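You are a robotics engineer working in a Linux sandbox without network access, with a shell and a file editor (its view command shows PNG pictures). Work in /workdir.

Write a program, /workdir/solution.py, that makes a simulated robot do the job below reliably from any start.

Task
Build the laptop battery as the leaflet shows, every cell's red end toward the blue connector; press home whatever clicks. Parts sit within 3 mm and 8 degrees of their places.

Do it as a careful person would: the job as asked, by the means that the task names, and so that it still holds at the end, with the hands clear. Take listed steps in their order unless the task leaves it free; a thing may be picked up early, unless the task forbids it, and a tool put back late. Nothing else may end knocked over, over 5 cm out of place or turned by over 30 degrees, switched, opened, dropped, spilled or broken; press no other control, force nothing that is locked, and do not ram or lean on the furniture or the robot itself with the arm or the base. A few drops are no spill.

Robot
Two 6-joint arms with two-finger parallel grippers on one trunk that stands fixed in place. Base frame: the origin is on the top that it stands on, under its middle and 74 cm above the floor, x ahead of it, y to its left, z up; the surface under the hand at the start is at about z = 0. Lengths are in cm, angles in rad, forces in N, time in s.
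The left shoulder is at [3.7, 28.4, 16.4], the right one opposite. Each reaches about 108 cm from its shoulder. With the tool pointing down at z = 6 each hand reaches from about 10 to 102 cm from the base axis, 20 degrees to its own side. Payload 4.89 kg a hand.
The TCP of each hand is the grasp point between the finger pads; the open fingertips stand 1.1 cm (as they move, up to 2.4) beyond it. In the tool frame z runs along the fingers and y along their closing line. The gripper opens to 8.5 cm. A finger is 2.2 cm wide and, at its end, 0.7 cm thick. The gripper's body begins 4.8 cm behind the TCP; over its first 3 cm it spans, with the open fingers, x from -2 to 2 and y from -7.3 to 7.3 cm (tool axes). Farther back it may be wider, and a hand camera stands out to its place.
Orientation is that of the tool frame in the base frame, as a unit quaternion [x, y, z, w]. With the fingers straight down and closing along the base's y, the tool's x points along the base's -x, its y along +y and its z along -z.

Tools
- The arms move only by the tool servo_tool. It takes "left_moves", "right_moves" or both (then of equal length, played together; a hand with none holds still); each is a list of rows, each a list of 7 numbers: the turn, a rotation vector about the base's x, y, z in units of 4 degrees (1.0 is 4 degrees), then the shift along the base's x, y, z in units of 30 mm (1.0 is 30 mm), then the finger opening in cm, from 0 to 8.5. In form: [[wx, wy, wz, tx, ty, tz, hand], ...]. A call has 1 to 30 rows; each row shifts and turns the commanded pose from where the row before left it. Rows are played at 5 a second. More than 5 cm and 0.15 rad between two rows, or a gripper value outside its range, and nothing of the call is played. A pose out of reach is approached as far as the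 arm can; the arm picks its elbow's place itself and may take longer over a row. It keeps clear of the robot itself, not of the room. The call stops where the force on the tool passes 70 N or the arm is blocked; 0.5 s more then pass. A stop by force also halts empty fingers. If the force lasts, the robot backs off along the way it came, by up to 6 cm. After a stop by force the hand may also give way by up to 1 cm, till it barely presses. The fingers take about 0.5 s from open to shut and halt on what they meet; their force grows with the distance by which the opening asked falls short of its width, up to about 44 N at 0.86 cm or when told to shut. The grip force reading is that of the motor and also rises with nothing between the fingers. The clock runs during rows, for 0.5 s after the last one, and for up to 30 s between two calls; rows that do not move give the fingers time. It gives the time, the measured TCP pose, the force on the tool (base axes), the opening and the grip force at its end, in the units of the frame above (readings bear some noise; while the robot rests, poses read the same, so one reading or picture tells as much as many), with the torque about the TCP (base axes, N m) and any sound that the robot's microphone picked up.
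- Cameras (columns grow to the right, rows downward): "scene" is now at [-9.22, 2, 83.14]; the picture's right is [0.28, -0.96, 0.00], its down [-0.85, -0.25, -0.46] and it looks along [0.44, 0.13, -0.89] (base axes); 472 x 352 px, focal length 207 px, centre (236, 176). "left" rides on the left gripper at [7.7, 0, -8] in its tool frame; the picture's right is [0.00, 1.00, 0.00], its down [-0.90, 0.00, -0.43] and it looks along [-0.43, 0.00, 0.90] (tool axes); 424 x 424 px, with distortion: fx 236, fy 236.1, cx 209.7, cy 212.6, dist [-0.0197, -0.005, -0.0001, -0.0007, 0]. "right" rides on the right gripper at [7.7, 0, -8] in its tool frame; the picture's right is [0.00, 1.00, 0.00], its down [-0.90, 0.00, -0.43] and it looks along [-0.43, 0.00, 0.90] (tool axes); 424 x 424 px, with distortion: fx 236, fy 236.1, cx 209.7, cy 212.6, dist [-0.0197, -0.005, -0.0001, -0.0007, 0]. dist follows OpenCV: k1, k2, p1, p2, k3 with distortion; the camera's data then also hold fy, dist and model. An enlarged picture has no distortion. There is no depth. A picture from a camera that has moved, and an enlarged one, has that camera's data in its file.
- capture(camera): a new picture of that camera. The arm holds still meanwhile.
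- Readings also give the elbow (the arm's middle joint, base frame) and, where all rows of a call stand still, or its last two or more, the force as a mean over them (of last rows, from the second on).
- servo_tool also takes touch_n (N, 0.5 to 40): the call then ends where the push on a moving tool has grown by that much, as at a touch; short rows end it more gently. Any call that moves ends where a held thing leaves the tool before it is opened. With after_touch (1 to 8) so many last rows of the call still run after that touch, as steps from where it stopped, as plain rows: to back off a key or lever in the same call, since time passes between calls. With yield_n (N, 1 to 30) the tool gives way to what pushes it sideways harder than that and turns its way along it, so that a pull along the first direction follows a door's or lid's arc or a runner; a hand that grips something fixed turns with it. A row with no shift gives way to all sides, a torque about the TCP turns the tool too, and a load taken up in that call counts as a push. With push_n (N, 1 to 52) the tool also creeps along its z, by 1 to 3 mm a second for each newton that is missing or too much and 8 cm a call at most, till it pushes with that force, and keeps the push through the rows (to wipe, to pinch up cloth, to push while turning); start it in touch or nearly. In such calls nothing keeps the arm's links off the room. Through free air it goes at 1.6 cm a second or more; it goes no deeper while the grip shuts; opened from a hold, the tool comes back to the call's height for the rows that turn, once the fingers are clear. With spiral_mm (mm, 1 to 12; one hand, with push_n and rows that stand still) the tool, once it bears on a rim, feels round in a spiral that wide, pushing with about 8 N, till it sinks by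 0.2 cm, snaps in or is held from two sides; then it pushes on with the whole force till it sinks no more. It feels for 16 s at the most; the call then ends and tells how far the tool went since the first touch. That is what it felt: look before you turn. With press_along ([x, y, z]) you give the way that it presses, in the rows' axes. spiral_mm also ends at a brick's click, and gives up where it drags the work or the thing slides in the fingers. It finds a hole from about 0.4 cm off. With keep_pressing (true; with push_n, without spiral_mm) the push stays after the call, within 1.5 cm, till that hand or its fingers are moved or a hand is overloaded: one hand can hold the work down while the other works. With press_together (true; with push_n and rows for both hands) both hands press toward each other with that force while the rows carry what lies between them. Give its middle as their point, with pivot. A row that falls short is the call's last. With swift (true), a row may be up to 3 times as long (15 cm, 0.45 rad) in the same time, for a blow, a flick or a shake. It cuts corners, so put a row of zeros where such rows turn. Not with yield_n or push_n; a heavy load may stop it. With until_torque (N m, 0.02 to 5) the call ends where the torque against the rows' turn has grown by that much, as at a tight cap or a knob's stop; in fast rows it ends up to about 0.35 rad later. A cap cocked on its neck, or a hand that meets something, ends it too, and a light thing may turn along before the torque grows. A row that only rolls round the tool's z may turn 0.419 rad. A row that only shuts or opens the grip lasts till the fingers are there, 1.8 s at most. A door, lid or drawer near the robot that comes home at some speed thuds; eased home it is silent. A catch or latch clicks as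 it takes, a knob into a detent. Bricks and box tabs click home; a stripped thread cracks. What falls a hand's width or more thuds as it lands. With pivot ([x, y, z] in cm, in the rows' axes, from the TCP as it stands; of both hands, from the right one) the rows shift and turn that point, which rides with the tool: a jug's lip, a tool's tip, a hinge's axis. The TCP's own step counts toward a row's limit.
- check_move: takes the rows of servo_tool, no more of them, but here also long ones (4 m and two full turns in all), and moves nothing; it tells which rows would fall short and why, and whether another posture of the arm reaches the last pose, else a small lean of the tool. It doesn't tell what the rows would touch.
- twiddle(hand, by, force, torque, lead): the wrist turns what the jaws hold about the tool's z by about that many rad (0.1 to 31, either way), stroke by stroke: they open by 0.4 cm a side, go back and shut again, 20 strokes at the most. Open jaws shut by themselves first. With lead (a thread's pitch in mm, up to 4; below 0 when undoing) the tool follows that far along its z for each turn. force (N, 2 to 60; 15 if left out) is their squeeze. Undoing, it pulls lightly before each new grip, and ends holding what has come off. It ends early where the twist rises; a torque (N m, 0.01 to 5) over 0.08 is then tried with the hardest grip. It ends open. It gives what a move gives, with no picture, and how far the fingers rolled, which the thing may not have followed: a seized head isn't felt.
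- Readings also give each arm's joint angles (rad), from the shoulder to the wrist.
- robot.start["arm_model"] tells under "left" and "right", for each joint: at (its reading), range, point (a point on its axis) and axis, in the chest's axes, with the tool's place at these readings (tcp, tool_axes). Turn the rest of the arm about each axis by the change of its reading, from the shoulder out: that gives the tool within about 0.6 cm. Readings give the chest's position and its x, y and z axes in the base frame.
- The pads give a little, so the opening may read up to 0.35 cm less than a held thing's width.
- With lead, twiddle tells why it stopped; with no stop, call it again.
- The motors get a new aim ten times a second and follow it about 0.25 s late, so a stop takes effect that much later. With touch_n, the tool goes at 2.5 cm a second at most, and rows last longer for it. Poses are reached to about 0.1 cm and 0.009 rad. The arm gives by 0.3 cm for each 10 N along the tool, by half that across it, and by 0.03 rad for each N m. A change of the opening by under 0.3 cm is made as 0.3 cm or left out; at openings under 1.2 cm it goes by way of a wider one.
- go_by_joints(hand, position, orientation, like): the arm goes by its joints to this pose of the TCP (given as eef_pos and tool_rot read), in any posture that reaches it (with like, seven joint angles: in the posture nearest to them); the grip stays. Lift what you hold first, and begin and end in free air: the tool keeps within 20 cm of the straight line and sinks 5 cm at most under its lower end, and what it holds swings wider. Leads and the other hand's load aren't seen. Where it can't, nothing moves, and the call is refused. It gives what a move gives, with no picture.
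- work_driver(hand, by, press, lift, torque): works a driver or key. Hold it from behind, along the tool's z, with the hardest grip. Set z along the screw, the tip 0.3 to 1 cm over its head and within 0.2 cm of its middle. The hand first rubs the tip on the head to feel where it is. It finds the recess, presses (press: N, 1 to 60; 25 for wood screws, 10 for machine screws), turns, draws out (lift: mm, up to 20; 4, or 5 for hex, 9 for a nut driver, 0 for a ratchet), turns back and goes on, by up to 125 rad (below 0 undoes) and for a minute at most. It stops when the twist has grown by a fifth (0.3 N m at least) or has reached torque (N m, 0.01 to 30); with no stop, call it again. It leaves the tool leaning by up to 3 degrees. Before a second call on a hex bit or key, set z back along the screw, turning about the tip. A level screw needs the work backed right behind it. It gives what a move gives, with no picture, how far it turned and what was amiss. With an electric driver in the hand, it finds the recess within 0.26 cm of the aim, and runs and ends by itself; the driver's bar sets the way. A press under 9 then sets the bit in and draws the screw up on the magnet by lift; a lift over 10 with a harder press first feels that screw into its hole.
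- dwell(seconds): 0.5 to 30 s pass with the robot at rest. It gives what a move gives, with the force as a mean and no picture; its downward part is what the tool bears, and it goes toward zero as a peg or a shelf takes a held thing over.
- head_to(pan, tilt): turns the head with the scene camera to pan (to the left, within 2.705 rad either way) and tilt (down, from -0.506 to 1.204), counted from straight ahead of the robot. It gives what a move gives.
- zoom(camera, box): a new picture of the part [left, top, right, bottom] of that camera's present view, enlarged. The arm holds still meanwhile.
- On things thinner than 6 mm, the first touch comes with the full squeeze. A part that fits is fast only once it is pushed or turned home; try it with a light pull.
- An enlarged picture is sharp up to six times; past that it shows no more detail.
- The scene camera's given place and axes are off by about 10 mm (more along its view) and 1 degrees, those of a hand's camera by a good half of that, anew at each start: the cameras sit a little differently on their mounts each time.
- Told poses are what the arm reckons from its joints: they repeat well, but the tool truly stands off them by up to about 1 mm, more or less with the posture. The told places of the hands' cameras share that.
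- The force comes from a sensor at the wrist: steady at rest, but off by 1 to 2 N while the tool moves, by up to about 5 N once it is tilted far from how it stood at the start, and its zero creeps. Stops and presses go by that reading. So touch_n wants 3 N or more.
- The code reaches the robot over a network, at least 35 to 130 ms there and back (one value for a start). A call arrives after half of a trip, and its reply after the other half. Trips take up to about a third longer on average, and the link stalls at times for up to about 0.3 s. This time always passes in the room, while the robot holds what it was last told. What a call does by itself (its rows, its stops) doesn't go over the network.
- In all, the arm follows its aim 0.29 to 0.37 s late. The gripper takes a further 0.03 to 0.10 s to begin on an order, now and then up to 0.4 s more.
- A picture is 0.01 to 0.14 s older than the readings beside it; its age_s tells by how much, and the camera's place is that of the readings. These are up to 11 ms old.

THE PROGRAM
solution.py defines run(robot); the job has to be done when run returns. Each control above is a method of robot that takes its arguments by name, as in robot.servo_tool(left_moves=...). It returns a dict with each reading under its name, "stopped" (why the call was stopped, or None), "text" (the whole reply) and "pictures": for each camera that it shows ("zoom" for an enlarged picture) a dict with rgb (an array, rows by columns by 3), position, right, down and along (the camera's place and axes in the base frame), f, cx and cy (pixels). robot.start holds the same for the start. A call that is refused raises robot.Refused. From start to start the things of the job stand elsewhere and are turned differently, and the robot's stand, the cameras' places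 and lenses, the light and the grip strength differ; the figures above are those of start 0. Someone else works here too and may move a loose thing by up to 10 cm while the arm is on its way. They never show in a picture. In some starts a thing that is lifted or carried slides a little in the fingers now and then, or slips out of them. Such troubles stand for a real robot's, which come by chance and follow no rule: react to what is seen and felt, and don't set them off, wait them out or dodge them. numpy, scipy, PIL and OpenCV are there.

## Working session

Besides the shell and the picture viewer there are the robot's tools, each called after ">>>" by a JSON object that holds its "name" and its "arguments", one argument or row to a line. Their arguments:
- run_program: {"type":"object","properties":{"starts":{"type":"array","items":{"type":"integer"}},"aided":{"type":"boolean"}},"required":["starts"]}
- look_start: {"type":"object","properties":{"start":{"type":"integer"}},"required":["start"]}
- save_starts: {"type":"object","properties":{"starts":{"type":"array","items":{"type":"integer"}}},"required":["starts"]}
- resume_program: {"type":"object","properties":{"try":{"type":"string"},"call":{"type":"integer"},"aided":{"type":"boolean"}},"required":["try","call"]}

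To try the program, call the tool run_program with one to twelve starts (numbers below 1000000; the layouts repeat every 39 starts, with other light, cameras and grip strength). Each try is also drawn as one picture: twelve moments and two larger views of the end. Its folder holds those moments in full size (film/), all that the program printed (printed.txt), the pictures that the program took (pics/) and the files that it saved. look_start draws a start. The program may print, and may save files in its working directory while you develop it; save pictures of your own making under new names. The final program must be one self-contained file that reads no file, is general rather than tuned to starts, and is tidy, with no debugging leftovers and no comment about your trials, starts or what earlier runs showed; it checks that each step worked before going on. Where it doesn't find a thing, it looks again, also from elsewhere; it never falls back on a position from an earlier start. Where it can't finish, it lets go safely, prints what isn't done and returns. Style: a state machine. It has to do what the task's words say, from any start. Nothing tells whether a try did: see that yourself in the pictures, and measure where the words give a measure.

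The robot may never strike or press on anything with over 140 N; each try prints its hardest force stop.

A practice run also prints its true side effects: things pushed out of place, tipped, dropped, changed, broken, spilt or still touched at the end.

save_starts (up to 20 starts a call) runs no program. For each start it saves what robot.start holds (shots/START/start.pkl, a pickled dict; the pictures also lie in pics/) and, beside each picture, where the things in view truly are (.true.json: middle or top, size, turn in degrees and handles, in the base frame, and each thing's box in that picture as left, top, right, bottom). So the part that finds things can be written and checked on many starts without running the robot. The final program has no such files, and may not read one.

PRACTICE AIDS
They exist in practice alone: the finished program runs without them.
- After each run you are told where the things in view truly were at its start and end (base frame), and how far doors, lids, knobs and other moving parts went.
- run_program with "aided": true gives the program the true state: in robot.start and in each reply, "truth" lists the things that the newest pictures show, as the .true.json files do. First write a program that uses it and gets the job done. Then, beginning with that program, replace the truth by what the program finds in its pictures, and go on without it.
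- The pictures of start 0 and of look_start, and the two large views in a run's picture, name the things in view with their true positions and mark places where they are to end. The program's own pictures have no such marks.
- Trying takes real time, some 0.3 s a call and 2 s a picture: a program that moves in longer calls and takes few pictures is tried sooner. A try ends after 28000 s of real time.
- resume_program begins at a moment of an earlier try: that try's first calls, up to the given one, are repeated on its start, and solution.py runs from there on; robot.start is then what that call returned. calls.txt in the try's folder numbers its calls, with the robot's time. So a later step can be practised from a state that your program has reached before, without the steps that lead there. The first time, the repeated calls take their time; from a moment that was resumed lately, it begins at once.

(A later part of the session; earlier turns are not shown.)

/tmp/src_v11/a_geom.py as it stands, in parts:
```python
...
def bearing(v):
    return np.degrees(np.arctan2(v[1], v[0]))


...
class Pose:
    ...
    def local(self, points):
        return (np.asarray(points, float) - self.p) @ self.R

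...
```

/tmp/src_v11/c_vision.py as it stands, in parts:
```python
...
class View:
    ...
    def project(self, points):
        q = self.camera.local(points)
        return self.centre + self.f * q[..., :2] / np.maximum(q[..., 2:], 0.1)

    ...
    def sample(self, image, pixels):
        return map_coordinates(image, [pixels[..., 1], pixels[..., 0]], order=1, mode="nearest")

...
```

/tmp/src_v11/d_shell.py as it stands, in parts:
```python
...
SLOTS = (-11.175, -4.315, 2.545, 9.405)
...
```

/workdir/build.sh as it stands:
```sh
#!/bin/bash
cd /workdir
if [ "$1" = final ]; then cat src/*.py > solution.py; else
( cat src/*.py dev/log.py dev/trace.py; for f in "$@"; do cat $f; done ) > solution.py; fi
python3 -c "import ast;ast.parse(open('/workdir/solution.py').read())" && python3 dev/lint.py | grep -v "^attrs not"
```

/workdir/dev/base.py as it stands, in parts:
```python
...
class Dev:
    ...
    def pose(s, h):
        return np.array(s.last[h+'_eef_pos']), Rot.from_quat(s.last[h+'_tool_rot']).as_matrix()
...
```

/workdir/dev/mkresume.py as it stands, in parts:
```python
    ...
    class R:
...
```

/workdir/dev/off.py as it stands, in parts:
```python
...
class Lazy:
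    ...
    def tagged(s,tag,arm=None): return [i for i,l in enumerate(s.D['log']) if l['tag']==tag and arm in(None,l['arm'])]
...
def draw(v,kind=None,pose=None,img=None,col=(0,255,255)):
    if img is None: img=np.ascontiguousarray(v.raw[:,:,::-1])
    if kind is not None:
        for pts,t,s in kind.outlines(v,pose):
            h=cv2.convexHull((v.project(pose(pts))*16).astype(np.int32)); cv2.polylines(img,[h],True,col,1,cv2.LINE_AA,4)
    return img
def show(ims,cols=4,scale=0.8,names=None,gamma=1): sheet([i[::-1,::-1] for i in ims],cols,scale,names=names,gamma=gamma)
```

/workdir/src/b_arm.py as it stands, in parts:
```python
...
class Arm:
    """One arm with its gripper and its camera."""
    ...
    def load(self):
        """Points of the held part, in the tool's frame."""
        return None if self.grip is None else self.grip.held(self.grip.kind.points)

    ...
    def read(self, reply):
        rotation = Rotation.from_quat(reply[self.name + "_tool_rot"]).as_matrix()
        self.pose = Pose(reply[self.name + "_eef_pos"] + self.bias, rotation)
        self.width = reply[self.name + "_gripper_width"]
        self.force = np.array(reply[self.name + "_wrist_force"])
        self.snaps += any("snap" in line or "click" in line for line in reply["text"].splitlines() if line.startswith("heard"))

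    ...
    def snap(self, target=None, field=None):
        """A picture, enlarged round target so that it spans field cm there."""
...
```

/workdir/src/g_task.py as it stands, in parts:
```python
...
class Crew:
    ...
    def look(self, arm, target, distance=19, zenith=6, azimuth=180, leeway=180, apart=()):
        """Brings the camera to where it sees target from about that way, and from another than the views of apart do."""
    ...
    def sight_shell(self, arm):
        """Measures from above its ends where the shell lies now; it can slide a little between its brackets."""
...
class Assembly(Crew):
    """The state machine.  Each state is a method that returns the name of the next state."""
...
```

```bash
cd /workdir; sed -n 330,660p src/e_parts.py
```

```text
    def measure(self, pose, views, reach=0.6):
        pose, support = super().measure(pose, views, reach)
        return Pose(pose.p, axes(pose.R[:, 0], square_to(UP, pose.R[:, 0]))), support

    def spot(self, view, bench):
        body = np.array([(-x, y, 0) for x in np.linspace(1, 5.6, 10) for y in (-0.6, 0, 0.6)])
        fitted = [Solid(cell.pose @ Pose((2.7, 0, 0)), (1.1, 1.5, 1.5)) for cell in bench.fitted((self,))]
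        for band, area, _ in view.blobs((view.tint("red") > 0.5) & ~view.covered(fitted, 0.3), bench.top + 0.9):
            if 0.7 < area < 7:
                band = bench.settle(view, band, 0.9)
                green = np.array([view.sample(view.tint("green"), view.project(flat_pose(band, yaw)(body))).mean()
                                  for yaw in range(0, 360, 4)])
                peaks = [i for i in np.flatnonzero(green > 0.6) if np.argmax(np.roll(green, 5 - i)[:11]) == 5]
                fits = [self.measure(flat_pose(band, 4 * i) @ Pose((-2.7, 0, 0)), [view], 0.9) for i in peaks]
                pose, support = max(fits, key=lambda result: result[1], default=(None, 0.0))
                if support > 0.35:
                    yield pose

    def fitting_grips(self, pose, place):
        for roll in self.ROLLS:
            yield from self.holds(pose @ spin(X, roll), "fit", abs(roll) / 12, Y, -UP, self.depth - 0.9, self.leans, self.shifts)

    def moving_grips(self, pose):
        for roll in self.ROLLS:
            yield from self.holds(pose @ spin(X, roll), "move", 10 + abs(roll) / 12, Y, -UP, 0.45,
                                  (0, 20, -20, 32, -32, 42, -42), (0, 1.4, -1.4))
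        yield from self.holds(pose, "move", 16, X, -UP, 0.4, (0, 20, -20, 36, -36))
        for grip in self.holds(pose, "move", 17, X, -UP, 0.72, (41, -41), (0.5, -0.5)):
            grip.sidelong = True
            yield grip
        yield from self.holds(pose, "move", 18, Y, -UP, 0.08, (0,), (0, 1.4, -1.4))
        for roll in self.ROLLS:
            yield from self.holds(pose @ spin(X, roll), "move", 20 + abs(roll) / 12, X, -UP, -0.2 - abs(roll) / 100)


class Box(Kind):
    """A part that is a plain box of one colour, and may lie on any of its faces."""

    free = vec(0.5, 0.5, 0.6, 15, 15, 15)
    FACES = (np.eye(3), turn(X, 90), turn(Y, 90))
    TIPS = [np.eye(3)] + [turn(axis, degrees) for axis in (X, Y) for degrees in (22, -22, 45, -45)]
    ROLL = 78

    def patches(self, view, z):
        """The patches of a close picture that may be this part, as View.blobs gives them."""
        least = 0.4 * np.prod(np.sort(self.size)[:2])
        return [blob for blob in view.blobs(view.mask(self.tint, 0.5, cv2.MORPH_CLOSE, 9), z) if blob[1] > least]

    def candidates(self, pose, views, bench):
        yield self.measure(pose, views, 0.6)
        patches = [min(self.patches(view, pose.p[2]), key=lambda patch: np.linalg.norm(patch[0] - pose.p), default=None) for view in views]
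        if None in patches:
            return
        shapes = [view.project(patch[2]).astype(np.float32) for view, patch in zip(views, patches)]
        middles = [vec(m["m10"], m["m01"])[None] / max(m["m00"], 1e-6) for m in map(cv2.moments, shapes)]
        middle = np.mean([triangulate(views[i - 1], middles[i - 1], views[i], middles[i])[0][0] for i in range(len(views))], axis=0)
        if not np.linalg.norm(middle - pose.p) < 4:
            return
        heading, body = rectangle(patches[0][2])[3], bevelled(self.size, 0.06)

        def overlap(guess):
            total = 0
            for view, shape in zip(views, shapes):
                hull = cv2.convexHull(view.project(guess(body)).astype(np.float32))
                both = cv2.intersectConvexConvex(hull, shape)[0]
                total += both / (cv2.contourArea(hull) + cv2.contourArea(shape) - both)
            return total

        guesses = [max((Pose(middle, turn(UP, heading + yaw) @ tip @ face) for yaw in range(0, 360, 10)), key=overlap)
                   for tip in self.TIPS for face in self.FACES]
        for guess in guesses[:3] + sorted(guesses[3:], key=overlap)[-3:]:
            yield self.measure(guess, views, 0.25 + 0.05 * max(self.size))

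    def named(self, pose, views):
        return top_up(pose)

    def righting_grips(self, pose):
        down = lowest_axis(pose)
        side = np.eye(3)[np.argmin(self.size[:2])]
        for aim in (side, -side) if down[2] > 0.5 else () if down[2] < -0.5 else (-UP,):
            closing = np.cross(down, aim)
            landing = turn(closing, self.ROLL) @ down
            for rank, lean in enumerate((35, 43, 28)):
                approach = turn(closing, lean) @ down
                pad = np.cross(approach, closing) * PAD_HALF
                lowest = (self.extent(down) - 0.12 - abs(pad @ down), self.extent(landing) - abs(pad @ landing), 0)
                pad_end = np.linalg.solve(np.array([down, landing, closing]), lowest)
                for sign in (1, -1):
                    yield Grip(self, pose, "roll", 3 + rank, pad_end, approach, sign * closing, landing)


class Block(Box):
    """A small box that goes in with its marked face up."""

    field, skews, slacks, gentle, snaps = 6.0, (0, 20, -20, 40, -40), (0.9, 0.5), 10, True

    def outlines(self, view, pose):
        return [(bevelled(self.size, 0.06), self.tint, 1)]

    def spot(self, view, bench):
        small, middling, large = np.sort(self.size)
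        for middle, area, outline in view.blobs(view.mask(self.tint, 0.4), bench.top + small / 2):
            _, length, width, heading = rectangle(outline)
            if 0.2 < area / (middling * large) < 2.6 and width > 0.75 * small and length < 1.7 * np.linalg.norm(self.size):
                yield flat_pose(bench.settle(view, middle, small / 2), heading)

    def sides(self, pose):
        return 140, 220

    def marked(self, view, pixels):
        """Which of the pixels have the colour of its mark."""
        raise NotImplementedError

    def plainness(self, view, pose, marked):
        """How plainly its top face shows the mark, given which points of that face have the mark's colour."""
        return marked.mean()

    def marking(self, view, pose):
        """How plainly its top face shows the mark; None if that face is not in plain view."""
        face = pose([(x, y, self.size[2] / 2) for x in np.linspace(-0.42, 0.42, 15) * self.size[0]
                     for y in np.linspace(-0.42, 0.42, 25) * self.size[1]])
        pixels = view.project(face)
        if unit(view.camera.p - pose.p) @ pose.R[:, 2] < 0.25 or not view.inside(pixels).all():
            return None
        own = view.sample(view.tint(self.tint), pixels) > 0.5
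        marked = self.marked(view, pixels) & ~own
        return self.plainness(view, pose, marked) if own.mean() > 0.3 and (own | marked).mean() > 0.7 else None

    def orient(self, pose, views):
        """The pose with its z out of the marked face; None if neither end face shows."""
        ends = (pose, pose @ spin(X, 180))
        shares = [max((s for s in (self.marking(view, end) for view in views) if s is not None), default=None) for end in ends]
        if shares[0] is None and shares[1] is None:
            return None
        return ends[int(np.argmax([0.1 if share is None else share for share in shares]))]

    def named(self, pose, views):
        return self.orient(pose, views) or pose


class Fuse(Block):
    name, size, tint = "thermal fuse", vec(1.2, 0.7, 1.4), "gold"
    depth, shifts, entry = 0.5, (0, 0.3, -0.3), 0.9

    def marked(self, view, pixels):
        return view.sample(view.saturation, pixels) < 0.4

    def plainness(self, view, pose, marked):
        """By how much both pads are paler than the strip between them."""
        patch = np.array([(x, y, self.size[2] / 2) for x, y in product((-0.06, 0, 0.06), repeat=2)])
        spots = np.array([[patch + (x + pad, y, 0) for pad in (0, -0.32, 0.32)] for x, y in product((-0.09, 0, 0.09), repeat=2)])
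        between, *pads = view.sample(view.saturation, view.project(pose(spots))).mean(axis=2).T
        return np.max(between - np.maximum(*pads))


class Connector(Block):
    name, size, tint = "connector", vec(1.2, 2.4, 2.2), "blue"
    depth, shifts, entry = 0.6, (0, 0.3, -0.3), 1.1

    def marked(self, view, pixels):
        return view.sample(view.rgb[..., 0] - 0.9 * view.rgb[..., 2], pixels) > 0


class Circuit(Slab, Box):
    name, size, tint = "protection board", vec(12.0, 0.3, 1.9), "circuit"
    depth, slacks, release, entry, caught, press_points, field, leeway = 0.45, (1.0, 0.6), 0.36, 1.2, 0.55, (-4, 4), 15.0, 60
    steps, play, passing_shifts = vec(0.12, 0.09, 0.7), (0.24, 0.4), (3.2, -3.2, 4.2, -4.2, 5, -5)
    free = vec(0.8, 0.8, 0.4, 10, 10, 6)

    def outlines(self, view, pose):
        points = np.vstack([corners(self.size - self.TAPER * UP, self.TAPER * UP / 2), corners(self.size - 2 * self.TAPER * (1, 1, 0))])
        facing = unit(pose.local(view.camera.p))
        if abs(facing[1]) < 0.2:
            points[points[:, 2] * facing[2] < 0, 0] *= 0.85
        return [(points, self.tint, 1)]

    def patches(self, view, z):
        for level in (0.25, 0.55, 0.75, 0.9):
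            for blob in view.blobs(view.mask(self.tint, level, pixels=2), z):
                _, length, width, _ = rectangle(blob[2])
                if 10.5 < length < 14.5 and width < 2.9:
                    yield blob

    def spot(self, view, bench):
        for _, _, outline in self.patches(view, bench.top + 0.95):
            middle, _, _, heading = rectangle(outline)
            yield flat_pose(bench.settle(view, middle, 0.95), heading)

    def sides(self, pose):
        return (toward_robot(np.cross(pose.R[:, 0], UP)),)

    def overhang(self, view, seat):
        """How far across from its seat its top edge, the lightest green there, shows in a view from above."""
        across = np.arange(-55, 56) / 100
        pixels = view.project(seat([[(x, y, self.size[2] / 2) for x in np.linspace(-5.5, 5.5, 45)] for y in across]))
        lightness = view.sample(view.tint("green") * view.value, pixels).mean(axis=1)
        return across[15:-15][np.argmax(np.convolve(lightness, np.ones(31), "valid"))]

    def moving_grips(self, pose):
        yield from super().moving_grips(pose)
        down = square_to(-pose.R[2], X)
        yield from self.holds(pose, "move", 12, np.cross(X, down), down, self.extent(down) - 0.12, (0,), (0, 2, -2, 4, -4))


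class Clamp(Box):
    name, size, tint = "cell clamp", vec(1.6, 3.4, 0.4), "bright"
    closing, depth, release, entry, gentle, snaps, field = X, 0.45, 0.6, 0.7, 8, True, 6.0

    def outlines(self, view, pose):
        facing = unit(pose.local(view.camera.p))[2]
        hole = [(ring((0, 0, 0.2 * np.sign(facing)), 0.16, X, Y, 12), "bright", -1)] if abs(facing) > 0.4 else []
        return [(corners(self.size), "bright", 1)] + hole

    def measure(self, pose, views, reach=0.6):
        pose, support = super().measure(pose, views, reach)
        inside = pose(skin(np.outer(self.size, (-0.35, 0.35)), 0.3))
        return pose, support * np.mean([view.sample(view.saturation, view.project(inside)) < 0.25 for view in views])

    def patches(self, view, z):
        for level in (1.22, 1.6, 2.2):
            for blob in view.blobs(view.mask("pale", level, pixels=max(2, int(0.22 * view.scale(view.at_height(vec(212, 212), z))))), z):
                _, length, width, _ = rectangle(blob[2])
                if 1.3 < length < 4.6 and 0.3 < width < 2.4 and blob[1] > 0.72 * length * width:
                    yield blob

    def spot(self, view, bench):
        for _, _, outline in self.patches(view, bench.top + 1.1):
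            middle, length, width, heading = rectangle(outline)
            if 2.9 < length < 4.2 and 1.2 < width < 2.2:
                yield flat_pose(bench.settle(view, middle, 1.1) - 0.1 * UP, wrap(heading, 180) - 90)

    def righting_grips(self, pose):
        """If it is upside down: grips by its ends with a corner of the pads, to tip it past its edge so that it falls over."""
        if pose.R[2, 2] > -0.7:
            yield from super().righting_grips(pose)
            return
        for closing, lean in product((Y, -Y), (46, 48)):
            approach = turn(closing, lean) @ UP
            pad_end = 0.1 * UP - 0.3 * np.cross(closing, UP) - PAD_HALF * np.cross(approach, closing)
            yield Grip(self, pose, "roll", 3, pad_end, approach, -closing, turn(closing, 110) @ UP)


class LevelClamp(Clamp):
    """A clamp as it shows on the board, from which its sides can't be told: by its uppermost face."""

    def outlines(self, view, pose):
        down = lowest_axis(pose)
        return [(corners(self.size * (1 - np.abs(down)), -down * self.size / 2), "bright", 1)] + super().outlines(view, pose)[1:]


class Cover(Kind):
    name, size, tint = "upper shell", vec(24.18, 5.6, 1.7), "dark"
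    depth, slacks, release, twins, entry, caught, field, leeway = 1.1, (1.4, 0.8), 1.0, (0,), 1.9, 0.25, 29.0, 60
    gentle, snaps, press_points = 8, True, (0, -8, 8)
    steps, lead = vec(0.07, 0.05, 0.25), 0.6
    free = vec(0.8, 0.8, 0.6, 6, 6, 5)
    LABEL_SIZE, LABEL_MIDDLE = vec(14.46, 4.03, 0), vec(-1.99, 0, 0.85)

    def outlines(self, view, pose):
        return [(corners(self.size), "dark", 1), (corners(self.LABEL_SIZE, self.LABEL_MIDDLE), "dark", -1)]

    def measure(self, pose, views, reach=0.6):
        """Starts from that of the two poses with the label in the same place whose long end lies on dark."""
        long_end = [(x, y, 0.85) for x in np.linspace(9.5, 11.7, 6) for y in (-2.2, -1.2, 0, 1.2, 2.2)]
        poses = (pose, pose.turned(turn(pose.R[:, 2], 180), pose(self.LABEL_MIDDLE)))
        shades = [sum(view.sample(view.value, view.project(pose(long_end))).mean() for view in views) for pose in poses]
        return super().measure(poses[int(shades[1] < 0.9 * shades[0])], views, reach)

    def spot(self, view, bench):
        light = (view.value > 0.56 * np.percentile(view.value, 85)) & (view.saturation < 0.35)
        light = cv2.morphologyEx(light.astype(np.uint8), cv2.MORPH_OPEN, np.ones((2, 2))) > 0
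        for _, area, outline in view.blobs(light, bench.top + 1.7):
            middle, length, width, heading = rectangle(outline)
            if abs(length - self.LABEL_SIZE[0]) < 1.8 and abs(width - self.LABEL_SIZE[1]) < 0.8 and area > 0.6 * length * width:
                pose, support = self.measure(flat_pose(bench.settle(view, middle, 1.7), heading) @ Pose(-self.LABEL_MIDDLE), [view], 0.9)
                if support > 0.35:
                    yield pose

    def sides(self, pose):
        return (toward_robot(pose.R[:, 1]),)

    def moving_grips(self, pose):
        for reach in (0.25, -0.2):
            yield from self.holds(pose, "move", 10 - 4 * reach, Y, -UP, reach, (0, 15, -15), (0, 3, -3))


PLATE, CELL, FUSE, CONNECTOR, CIRCUIT, CLAMP, COVER = LOOSE_KINDS = (
    Plate(), Cell(), Fuse(), Connector(), Circuit(), Clamp(), Cover())
STANDING_PLATE, LEVEL_CLAMP = StandingPlate(), LevelClamp()


class Place:
    """One place in the shell that a part is to take."""

    def __init__(self, kind, middle, depth=None, upright=()):
        self.kind, self.seat = kind, Pose(middle)
        self.depth = depth              # of the grip, where the shell leaves less room than usual
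        self.upright = list(upright)    # the places of the thin parts that are to be seen upright before this one is filled
        self.filled, self.tries, self.corrections = False, 0, 0
        self.searched = False           # whether all the bench has been searched for its part
        self.snaps_before = 0           # how many snaps had been heard when it was begun

    def __str__(self):
        return "%s at (%.1f, %.1f) cm from the shell's middle" % (self.kind.name, *self.seat.p[:2])


def leaflet_steps():
    """The places in the leaflet's order."""
    plates = [Place(PLATE, (slot, MIDDLE_RIB, 1.1), depth=0.38 if slot == SLOTS[0] else None) for slot in SLOTS]
    cells = [Place(CELL, (bay, row, 1.1), upright=plates if (bay, row) == (BAYS[0], ROWS[0]) else ()) for row in ROWS for bay in BAYS]
    fuse, connector = Place(FUSE, (10.88, -1.595, 1.4), upright=plates[3:]), Place(CONNECTOR, (10.88, 0.635, 1.5))
    circuit = Place(CIRCUIT, (BAYS[1], 2.365, 1.15), upright=plates[1:3])
    clamps = [Place(CLAMP, (peg, MIDDLE_RIB, 2.23), upright=[circuit] if peg == PEGS[0] else ()) for peg in PEGS]
    cover = Place(COVER, (0.02, -0.035, 1.85), upright=[*plates, circuit])  # a shade aside, to pass the plates' near ends
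    return [*plates, *cells, fuse, connector, circuit, *clamps, cover]


class Part:
    """A loose part that has been seen."""

    def __init__(self, kind, pose):
        self.kind, self.pose = kind, pose
        self.failures = 0
        self.proven = False     # whether it has been recognised from close by
        self.doubted = None     # its pose when it last seemed to have moved
        self.pressed = False    # whether it has been pressed where it lies now
        self.inverted = False   # whether it is upside down, though it doesn't look it
```

```bash
cd /workdir; cat > /tmp/pl.py <<'E'
import pickle,glob,sys,numpy as np
for r in sorted(glob.glob('runs/059*/log.pkl')+glob.glob('runs/06*/log.pkl')):
    D=pickle.load(open(r,'rb')); last={}; out=[]; sh=None
    for i,l in enumerate(D['log']):
        s=[t for t in l['truth'] if 'lower battery' in t['name']]
        if s: sh=np.array(s[0]['centre'])
        if sh is None: continue
        for t in l['truth']:
            if 'contact plate' in t['name']:
                d=np.array(t['centre'])-sh; u=-d[1]
                k=np.argmin(np.abs(np.array((-11.175,-4.315,2.545,9.405))-u))
                if abs(d[0])<1 and abs(d[2])<0.3 and abs(u-(-11.175,-4.315,2.545,9.405)[k])<0.6:
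                    if k in last and abs(t['tilt']-last[k][0])>=3:
                        out.append('   p%d %d->%d u%.2f v%d(%s)->v%d(%s)'%(k,last[k][0],t['tilt'],u-(-11.175,-4.315,2.545,9.405)[k],last[k][1],last[k][2],i,l['tag']))
                    elif k not in last and t['tilt']>2: out.append('   p%d first %d u%.2f v%d'%(k,t['tilt'],u-(-11.175,-4.315,2.545,9.405)[k],i))
                    last[k]=(t['tilt'],i,l['tag'])
    print(r,len(D['log']),{int(k):(v[0],v[2]) for k,v in last.items()}); print('\n'.join(out))
E
python3 /tmp/pl.py
```

```text
runs/059_start248/log.pkl 169 {}

runs/059_start249/log.pkl 239 {0: (0, 'pick'), 1: (0, 'pick'), 2: (0, 'pick'), 3: (0, 'end')}

runs/059_start250/log.pkl 252 {0: (0, 'pick'), 1: (0, 'pick'), 2: (0, 'pick'), 3: (0, 'end')}

runs/059_start251/log.pkl 252 {0: (0, 'examine'), 1: (0, 'pick'), 2: (0, 'pick'), 3: (8, 'end')}
   p0 0->14 u-0.12 v152(examine)->v159(examine)
   p0 14->0 u0.08 v166(inspect_plate)->v167(inspect_plate)
   p3 0->8 u0.20 v176(pick)->v179(end)
runs/059_start252/log.pkl 254 {0: (0, 'pick'), 1: (0, 'pick'), 2: (0, 'pick'), 3: (0, 'end')}
   p0 0->14 u-0.12 v85(insert)->v86(examine)
   p3 0->5 u0.10 v101(insert)->v102(inspect_plate)
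   p3 5->0 u-0.10 v122(insert)->v123(examine)
   p0 14->9 u-0.12 v103(inspect_plate)->v124(examine)
   p0 9->12 u-0.12 v124(examine)->v137(inspect_plate)
   p0 13->0 u0.08 v168(inspect_plate)->v169(inspect_plate)
runs/059_start253/log.pkl 246 {0: (0, 'examine'), 1: (0, 'pick'), 2: (0, 'pick'), 3: (0, 'end')}

runs/059_start254/log.pkl 225 {0: (0, 'pick'), 1: (0, 'pick'), 2: (0, 'pick'), 3: (0, 'end')}
   p1 0->3 u0.01 v67(insert)->v68(examine)
   p2 0->6 u0.06 v73(insert)->v79(insert)
   p2 6->0 u-0.04 v91(insert)->v105(set_aside)
runs/059_start255/log.pkl 237 {0: (0, 'pick'), 1: (0, 'pick'), 2: (0, 'pick'), 3: (0, 'end')}
   p2 0->9 u0.06 v67(insert)->v79(insert)
   p2 9->3 u0.06 v79(insert)->v101(insert)
runs/059_start256/log.pkl 259 {0: (0, 'end'), 1: (0, 'end'), 2: (0, 'end'), 3: (0, 'end')}

runs/059_start257/log.pkl 293 {0: (0, 'examine'), 1: (0, 'pick'), 2: (0, 'pick'), 3: (0, 'end')}
   p3 0->3 u-0.00 v125(insert)->v126(inspect_plate)
   p3 3->7 u-0.00 v138(insert)->v139(examine)
   p0 0->14 u-0.12 v127(inspect_plate)->v140(examine)
   p1 0->6 u0.01 v176(insert)->v177(examine)
   p1 6->0 u0.01 v183(examine)->v192(inspect_plate)
   p0 13->7 u-0.12 v193(inspect_plate)->v194(inspect_plate)
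   p0 7->4 u0.07 v196(inspect_plate)->v197(inspect_plate)
   p0 4->0 u-0.02 v204(inspect_plate)->v205(inspect_plate)
   p3 9->3 u-0.00 v210(inspect_plate)->v211(inspect_plate)
   p3 3->0 u-0.00 v217(pick)->v220(end)
runs/059_start258/log.pkl 264 {0: (0, 'pick'), 1: (0, 'pick'), 2: (0, 'pick'), 3: (0, 'end')}

runs/059_start259/log.pkl 219 {0: (0, 'examine'), 1: (0, 'end'), 2: (0, 'end'), 3: (0, 'end')}
   p2 0->5 u0.16 v73(insert)->v74(examine)
   p2 4->0 u0.05 v123(insert)->v124(examine)
runs/061_start256/log.pkl 264 {0: (0, 'pick'), 1: (0, 'pick'), 2: (0, 'pick'), 3: (8, 'end')}
   p1 0->6 u-0.08 v94(insert)->v95(examine)
   p1 6->3 u0.01 v115(insert)->v116(examine)
   p2 0->5 u0.06 v121(insert)->v131(insert)
   p3 0->8 u0.10 v149(insert)->v150(examine)
   p1 5->2 u0.01 v169(insert)->v171(check)
   p3 11->1 u-0.01 v199(inspect_plate)->v200(inspect_plate)
   p3 1->8 u0.10 v206(pick)->v209(end)
runs/061_start260/log.pkl 247 {0: (0, 'pick'), 1: (0, 'pick'), 2: (0, 'pick'), 3: (0, 'end')}

runs/061_start261/log.pkl 255 {0: (0, 'examine'), 1: (0, 'pick'), 2: (0, 'pick'), 3: (0, 'end')}
   p3 0->6 u0.10 v126(insert)->v127(examine)
   p0 0->13 u-0.12 v154(insert)->v155(examine)
   p3 7->0 u-0.00 v148(check)->v156(examine)
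   p0 13->10 u-0.12 v155(examine)->v162(examine)
   p0 11->0 u0.08 v169(inspect_plate)->v170(inspect_plate)
runs/061_start273/log.pkl 238 {0: (0, 'pick'), 1: (0, 'pick'), 2: (0, 'pick'), 3: (0, 'end')}
   p2 0->10 u0.06 v67(insert)->v79(insert)
   p2 10->1 u-0.04 v79(insert)->v85(insert)
runs/061_start274/log.pkl 255 {0: (0, 'pick'), 1: (0, 'pick'), 2: (0, 'pick'), 3: (0, 'end')}
   p1 0->11 u0.12 v79(inspect_plate)->v86(examine)
   p1 11->3 u0.01 v91(insert)->v92(examine)
   p1 3->0 u0.01 v92(examine)->v99(examine)
runs/061_start275/log.pkl 243 {0: (0, 'pick'), 1: (0, 'examine'), 2: (0, 'pick'), 3: (0, 'end')}

runs/061_start276/log.pkl 241 {0: (0, 'examine'), 1: (0, 'pick'), 2: (0, 'pick'), 3: (0, 'end')}
   p1 0->7 u0.12 v61(inspect_plate)->v68(examine)
   p1 7->2 u0.01 v73(insert)->v74(examine)
runs/061_start401/log.pkl 237 {0: (0, 'examine'), 1: (0, 'pick'), 2: (0, 'pick'), 3: (0, 'end')}
   p2 0->8 u0.05 v76(insert)->v86(insert)
   p3 0->10 u0.10 v86(insert)->v87(examine)
   p2 8->1 u0.05 v86(insert)->v116(insert)
   p3 11->0 u-0.00 v108(examine)->v117(inspect_plate)
```

```bash
cd /workdir; cat dev/sheet.py; cat > /tmp/v.py <<'E'
exec(open('/workdir/dev/off.py').read())
D,arms,V=load('061_start256')
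idx=V.tagged('inspect_plate'); print(idx)
sel=[V.tagged('calibrate')[1],V.tagged('calibrate')[2]]+[60,63,196,199]
show([draw(V[i]) for i in sel],3,1.2,names=[str(i) for i in sel],gamma=0.6)
E
python3 /tmp/v.py; grep -n "feel (4" runs/061_start256/trace.txt | head -30
```

```text
import sys,cv2,glob,numpy as np
def sheet(ims, cols=3, scale=1.0, out='/tmp/m.png', gamma=1.0, names=None):
    ims=[cv2.resize(i,None,fx=scale,fy=scale,interpolation=cv2.INTER_CUBIC if scale>1 else cv2.INTER_AREA) for i in ims]
    H=max(i.shape[0] for i in ims); W=max(i.shape[1] for i in ims)
    rows=(len(ims)+cols-1)//cols
    m=np.zeros((rows*H,cols*W,3),np.uint8)
    for k,i in enumerate(ims):
        if gamma!=1: i=(255*(i/255.)**gamma).astype(np.uint8)
        i=np.ascontiguousarray(i)
        if names: cv2.putText(i,str(names[k]),(3,14),0,0.5,(0,255,255),1)
        m[k//cols*H:k//cols*H+i.shape[0],k%cols*W:k%cols*W+i.shape[1]]=i
    cv2.imwrite(out,m)
if __name__=='__main__':
    import argparse
    a=argparse.ArgumentParser(); a.add_argument('f',nargs='+'); a.add_argument('-c',type=int,default=3); a.add_argument('-s',type=float,default=1); a.add_argument('-g',type=float,default=1); a.add_argument('-o',default='/tmp/m.png'); a.add_argument('-r',action='store_true')
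    a=a.parse_args()
    ims=[cv2.imread(f) for f in a.f]
    if a.r: ims=[i[::-1,::-1] for i in ims]
    sheet(ims,a.c,a.s,a.o,a.g,[f.split('/')[-1][:-4] for f in a.f])
[60, 61, 62, 63, 132, 133, 134, 162, 163, 164, 165, 194, 195, 196, 197, 198, 199, 200, 201, 202]
32:   feel (4,) touch left [ 0.01 -0.02  0.23] F [0.2 0.3 0.3] w 4.56  in shell [ 0.01 -0.   -0.03] turn [0.16 0.32 0.54]
50:   feel (4,) touch left [-0.   -0.01  0.27] F [0.  0.3 0.3] w 4.56  in shell [0.01 0.   0.01] turn [ 0.   -0.16  0.4 ]
68:   feel (4,) touch left [-0.04  0.07  0.28] F [0.2 0.2 0.4] w 4.56  in shell [-0.07 -0.03  0.02] turn [-0.   -0.16  0.02]
86:   feel (4,) touch left [-0.    0.01  0.23] F [0.1 0.5 0.1] w 4.56  in shell [-0.02 -0.01 -0.03] turn [0.15 0.17 0.13]
137:   feel (4,) free left [-0.03  0.05 -0.02] F [-0.4  0.2  0.4] w 1.8  in shell [-0.05 -0.01  0.33] turn [ 0.   -0.32 -0.17]
156:   feel (4,) free left [-0.03  0.02 -0.01] F [-0.5 -0.3  0.4] w 1.8  in shell [-0.02 -0.03  0.39] turn [0.   0.   0.26]
182:   feel (4,) touch left [-0.02  0.02  0.47] F [-0.4  0.6  1.8] w 6.48 
195:   feel (4,) free left [-0.02  0.03 -0.01] F [-0.4 -0.1  0.5] w 1.8  in shell [-0.03 -0.02  0.34] turn [ 0.    0.16 -0.14]
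213:   feel (4,) free left [-0.05  0.04 -0.03] F [-0.9 -0.6  1. ] w 1.8  in shell [-0.04 -0.05  1.08] turn [-0.15 -0.08  0.03]
231:   feel (4,) free left [-0.02 -0.08  0.09] F [-0.3  0.1  0.6] w 1.8  in shell [ 0.08 -0.02  1.04] turn [-0.08  0.08 -0.2 ]
247:   feel (4,) touch left [ 0.07 -0.02  0.42] F [-0.2  1.   2.2] w 6.48 
260:   feel (4,) free left [0.   0.04 0.12] F [-0.7 -0.1  0.2] w 1.8  in shell [-0.04  0.    1.22] turn [ 0.16 -0.    0.06]
279:   feel (4,) touch left [-0.01 -0.1   0.45] F [-1.3  0.6  1.5] w 1.4 
290:   feel (4,) touch left [-0.05 -0.    0.41] F [-2.7  0.3  2.1] w 1.2 
322:   feel (4,) touch left [-0.02 -0.05  0.41] F [-2.4  0.3  2.1] w 2.4 
361:   feel (4,) free left [-0.02 -0.   -0.07] F [0.3 1.1 0.1] w 0.32  in shell [ 0.   -0.02  0.18] turn [-0.08 -0.08  0.35]
456:   feel (4,) free left [-0.07 -0.02 -0.07] F [-0.8  1.1  0.4] w 1.52 
457:   feel (4,) free left [-0.02  0.04 -0.07] F [-0.5  0.6 -0.3] w 1.52 
```

View /tmp/m.png

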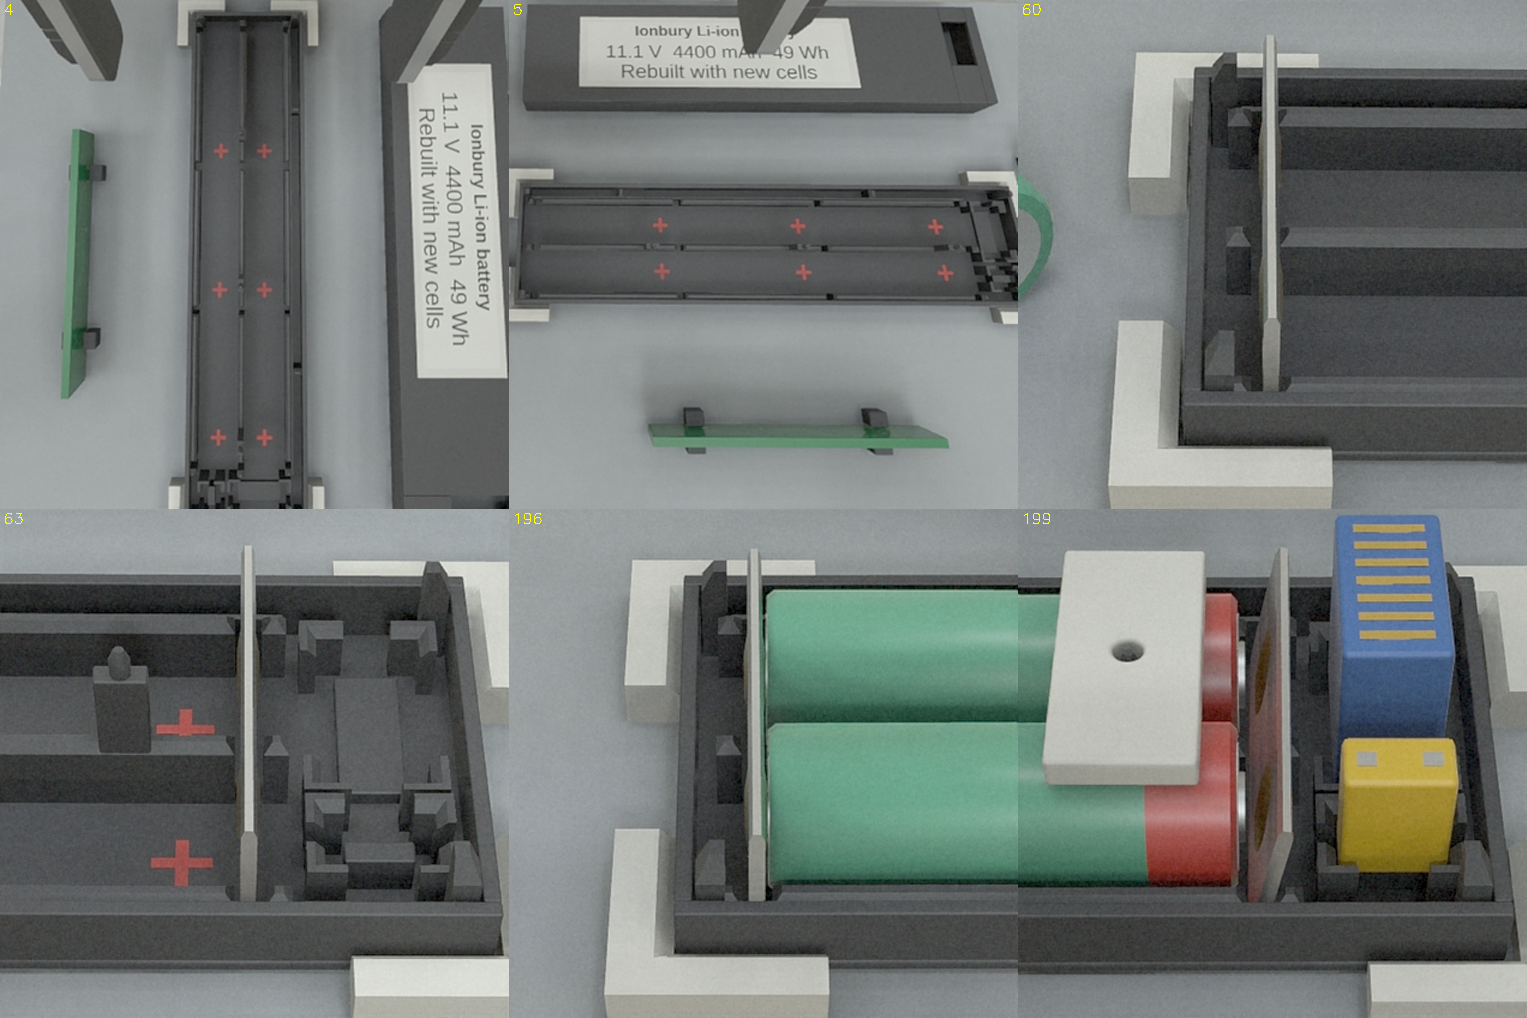

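```bash
cd /workdir; cat dev/mkresume.py; cat dev/ed.py; sed -n 1030,1090p runs/061_start256/calls.txt | cut -c1-150
```

```text
"""writes /tmp/x_resume.py, which takes up the given tries at a place; args: run:filled:call ..."""
exec(open('/workdir/dev/off.py').read())
import re,json
out={}
for arg in sys.argv[1:]:
    run,filled,call=arg.split(':'); filled,call=int(filled),int(call)
    D=pickle.load(open(f'/workdir/runs/{run}/log.pkl','rb')); L=open(f'/workdir/runs/{run}/trace.txt').read()
    upto=L[:L.index('call=%d '%call)]
    nums=lambda s:[float(x) for x in s.split()]
    arms={}
    for n in('left','right'):
        l=[l for l in D['log'] if l['arm']==n][-1]
        trim=re.findall(r'trim %s \[(.*?)\]'%n,L)
        arms[n]=dict(mount=[l['mount'][0].tolist(),l['mount'][1].tolist()],white=l['white'].tolist(),offset=l['offset'].tolist(),felt=nums(trim[0]) if trim else [0,0,0])
    shells=re.findall(r'shell v\d+ \[(.*?)\] y(\S+)',upto)
    board=re.findall(r'mount left .*?\] rms \S+ \[(.*?)\] y(\S+)',L)[0]
    parts=[(t['name'],t['centre'],t['yaw']) for l in D['log'] if l['tag']=='take_stock' for t in l['truth'] if 'upper battery' in t['name']][:1]
    out[int(run.split('start')[1])]=dict(arms=arms,filled=filled,shell=(nums(shells[-1][0]),float(shells[-1][1])),board=(nums(board[0]),float(board[1])),leaflet=nums(re.findall(r'leaflet \[(.*?)\]',L)[0]),parts=parts)
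model=pickle.load(open(sorted(glob.glob('/workdir/shots/*/start.pkl'))[0],'rb'))['arm_model']
open('/tmp/x_resume.py','w').write('''
RESUME=%r
def resumed(self):
    S=RESUME[START]
    b=self.bench=Bench(flat_pose(*S['board']),self.bases); b.shell=flat_pose(*S['shell'])
    b.leaflet,b.leaflet_width=leaflet_pose(vec(*S['leaflet']),-90),46
    for p in b.places[:S['filled']]: p.filled=True
    for p in b.places[:S['filled']+1]: p.upright=[]
    b.parts=[Part(COVER,flat_pose(c,y)) for n,c,y in S['parts']]
    for arm in self.arms:
        A=S['arms'][arm.name]; arm.mount=Pose(*A['mount']); arm.white=np.array(A['white'],np.float32); arm.offset=np.array(A['offset']); arm.felt=np.array(A['felt']); arm.calibrated=True
        arm.snap(); arm.opening=min(8.5,arm.width); arm.station='post' if arm.pose.p[2]>40 and arm.pose.p[2]<45 else 'overhead' if arm.pose.p[2]>55 else None
    return 'choose'
Assembly.survey=resumed
_run=run
def run(robot):
    class R:
        def __getattr__(s,k): return getattr(robot,k)
    r=R(); st=dict(robot.dwell(seconds=0.5)); st['arm_model']={n:{'point':[[6.0,42.0*s,0.0]]} for n,s in(('left',1),('right',-1))}
    st['pictures']={n:robot.capture(camera=n)['pictures'][n] for n in('left','right')}; r.start=st
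    _run(r)
'''%out)
print(out.keys(), model['left']['point'][0])
def edit(path,*pairs):
    path='/workdir/src/'+path; s=open(path).read()
    for a,b in zip(pairs[::2],pairs[1::2]):
        assert s.count(a)==1,(path,s.count(a),a)
        s=s.replace(a,b)
    open(path,'w').write(s)
def between(path,a,b,new):
    path='/workdir/src/'+path; s=open(path).read()
    assert s.count(a)==1,(path,s.count(a),a)
    i=s.index(a); j=s.index(b,i); open(path,'w').write(s[:i]+new+s[j:])
1030 1229.0 s servo_tool
1031 1229.1 s zoom
1032 1229.4 s check_move
1033 1231.2 s servo_tool
1034 1231.3 s zoom
1035 1231.4 s check_move
1036 1232.8 s servo_tool
1037 1232.9 s zoom
1038 1233.0 s check_move
1039 1234.7 s servo_tool
1040 1234.7 s zoom
1041 1235.8 s check_move
1042 1239.7 s servo_tool
1043 1239.7 s zoom
1044 1241.4 s servo_tool
1045 1242.5 s servo_tool
1046 1243.5 s servo_tool
1047 1245.9 s servo_tool
1048 1247.8 s servo_tool
1049 1249.6 s servo_tool
1050 1250.8 s servo_tool
1051 1251.0 s check_move
1052 1252.8 s servo_tool
1053 1252.9 s zoom
1054 1255.2 s servo_tool
1055 1256.5 s servo_tool
1056 1257.3 s servo_tool
1057 1260.3 s servo_tool
1058 1261.2 s servo_tool
1059 1262.4 s servo_tool
1060 1263.3 s servo_tool
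1061 1267.8 s servo_tool
1062 1268.6 s servo_tool
1063 1269.9 s servo_tool
1064 1271.3 s servo_tool
1065 1272.7 s servo_tool
1066 1272.9 s check_move
1067 1274.5 s servo_tool
1068 1277.7 s servo_tool
1069 1278.5 s servo_tool
1070 1279.3 s servo_tool
1071 1280.2 s servo_tool
1072 1281.0 s servo_tool
1073 1281.8 s servo_tool
1074 1283.7 s servo_tool
1075 1284.9 s servo_tool
1076 1287.6 s servo_tool
1077 1289.0 s servo_tool
1078 1289.2 s check_move
1079 1290.4 s servo_tool
1080 1293.9 s servo_tool
1081 1295.3 s servo_tool
1082 1295.5 s check_move
1083 1297.1 s servo_tool
1084 1300.5 s servo_tool
1085 1301.9 s servo_tool
1086 1303.0 s servo_tool
1087 1303.1 s check_move
1088 1306.5 s servo_tool
1089 1306.6 s zoom
1090 1306.7 s zoom
```

```bash
cd /workdir; python3 dev/mkresume.py 061_start256:16:1034; cat > /tmp/x_watch.py <<'E'
WATCH=[False]; REF=[None]; SHOTS=[]
def plates_now(T,asm):
    return ' '.join('p%d:t%d y%d %.1f'%(np.argmin(np.abs(np.array(SLOTS)-asm.bench.shell.local(t['centre'])[0])),t['tilt'],t['yaw'],t['centre'][1]) for t in T if 'contact plate' in t['name'])
def watch(asm):
    b=asm.bench; c=CORNER[0]
    v=asm.left.snap(c((-11.8,-2.8,0.7)),4); T=TRUTH[0]
    us=np.arange(-12.6,-11.5,0.01)
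    prof=v.sample(v.value,v.project(c([[(u,-2.8,z) for z in (0.72,0.78,0.84,0.9)] for u in us]))).mean(axis=1)
    g=np.abs(np.gradient(prof)); k=np.argmax(g); w=g[max(0,k-6):k+7]; e=(us[max(0,k-6):k+7]*w).sum()/w.sum()
    asm.right.snap(); T2=TRUTH[0]
    print('   W edge %.3f'%e,'v%d'%v.index,'tool',c.local(asm.right.pose.p),'F',asm.right.force,'|',plates_now(T,asm),'|',plates_now(T2,asm))
CORNER=[None]
_play3=Arm.play
def play3(self,poses,**k):
    r=_play3(self,poses,**k)
    if WATCH[0] and self.name=='right' and TAG[0] in('insert','press'): watch(ASM[0])
    return r
Arm.play=play3
_res=Assembly.survey
def res2(self):
    r=_res(self); b=self.bench; self.sight_shell(self.right); CORNER[0]=b.shell
    self.left.station=None
    print('   look',self.look(self.left,b.shell((-11.8,-2.8,0.7)),22,55,bearing(-b.shell.R[:,1])-35,0),self.left.pose.p); self.left.station='post'; WATCH[0]=True
    return r
Assembly.survey=res2
E
./build.sh /tmp/x_resume.py /tmp/x_watch.py
```

```text
dict_keys([256]) [6.0, 42.0, 0.0]
unused globals []
attrs never used []
lines 2608 longest 145
```

>>> {"name": "resume_program", "arguments": {
  "try": "061_start256",
  "call": 1034,
  "aided": true
}}

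```text
start 256: the program ran to its end; ended at 1338 s after 168 calls; force stops 0; side effects: none; picture: runs/062_start256/film.png
truly, at the start (base frame, cm): green battery cell middle [18.5, 37.3, 1.9], turned -122.0 degrees; green battery cell middle [8.9, -2.2, 0.9], turned -114.0 degrees; green battery cell middle [17.6, 29.4, 1.9], turned 83.0 degrees; green battery cell middle [31.8, 21.9, 1.9], turned 39.0 degrees; green battery cell middle [36.8, 35.4, 1.9], turned 140.0 degrees; green battery cell middle [40.5, 25.0, 1.9], turned -62.0 degrees; protection board middle [21.8, 5.5, 2.0], turned -90.0 degrees; cell clamp middle [31.5, -12.5, 2.0], turned -82.0 degrees; cell clamp middle [31.5, -17.7, 2.0], turned -100.0 degrees; cell clamp middle [31.5, -22.9, 2.0], turned -86.0 degrees; connector block middle [33.1, -9.3, 1.6], turned 103.0 degrees; thermal fuse middle [50.4, -20.0, 0.4], turned -82.0 degrees; upper battery shell middle [39.5, 5.5, 1.8], turned -90.0 degrees; battery leaflet middle [56.0, 4.6, 13.3], turned -89.0 degrees; lower battery shell middle [29.8, 5.5, 2.2], turned -90.0 degrees; grey job board middle [30.3, 5.5, 1.0], turned -90.0 degrees
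truly, at the end (base frame, cm): contact plate middle [29.6, 16.8, 2.1], turned -89.0 degrees; contact plate middle [29.6, 9.9, 2.1], turned -90.0 degrees; contact plate middle [29.6, 3.1, 2.1], turned -89.0 degrees; contact plate middle [29.7, -3.8, 2.1], turned -90.0 degrees; green battery cell middle [28.6, -0.4, 2.1], turned -90.0 degrees; green battery cell middle [30.7, -0.4, 2.1], turned -90.0 degrees; green battery cell middle [28.5, 13.4, 2.1], turned -90.0 degrees; green battery cell middle [30.7, 13.4, 2.1], turned -90.0 degrees; green battery cell middle [28.5, 6.4, 2.1], turned -90.0 degrees; green battery cell middle [30.7, 6.6, 2.1], turned -90.0 degrees; protection board middle [32.2, 6.5, 2.1], turned -90.0 degrees; cell clamp middle [29.6, 11.3, 3.2], turned -90.0 degrees; cell clamp middle [29.6, 4.5, 3.2], turned -90.0 degrees; cell clamp middle [29.6, -2.4, 3.2], turned -90.0 degrees; connector block middle [30.5, -5.3, 2.5], turned -90.0 degrees; thermal fuse middle [28.3, -5.3, 2.4], turned 90.0 degrees
real 1209 s | 16 seen, off: [] | 1 notes: The battery is built.
```

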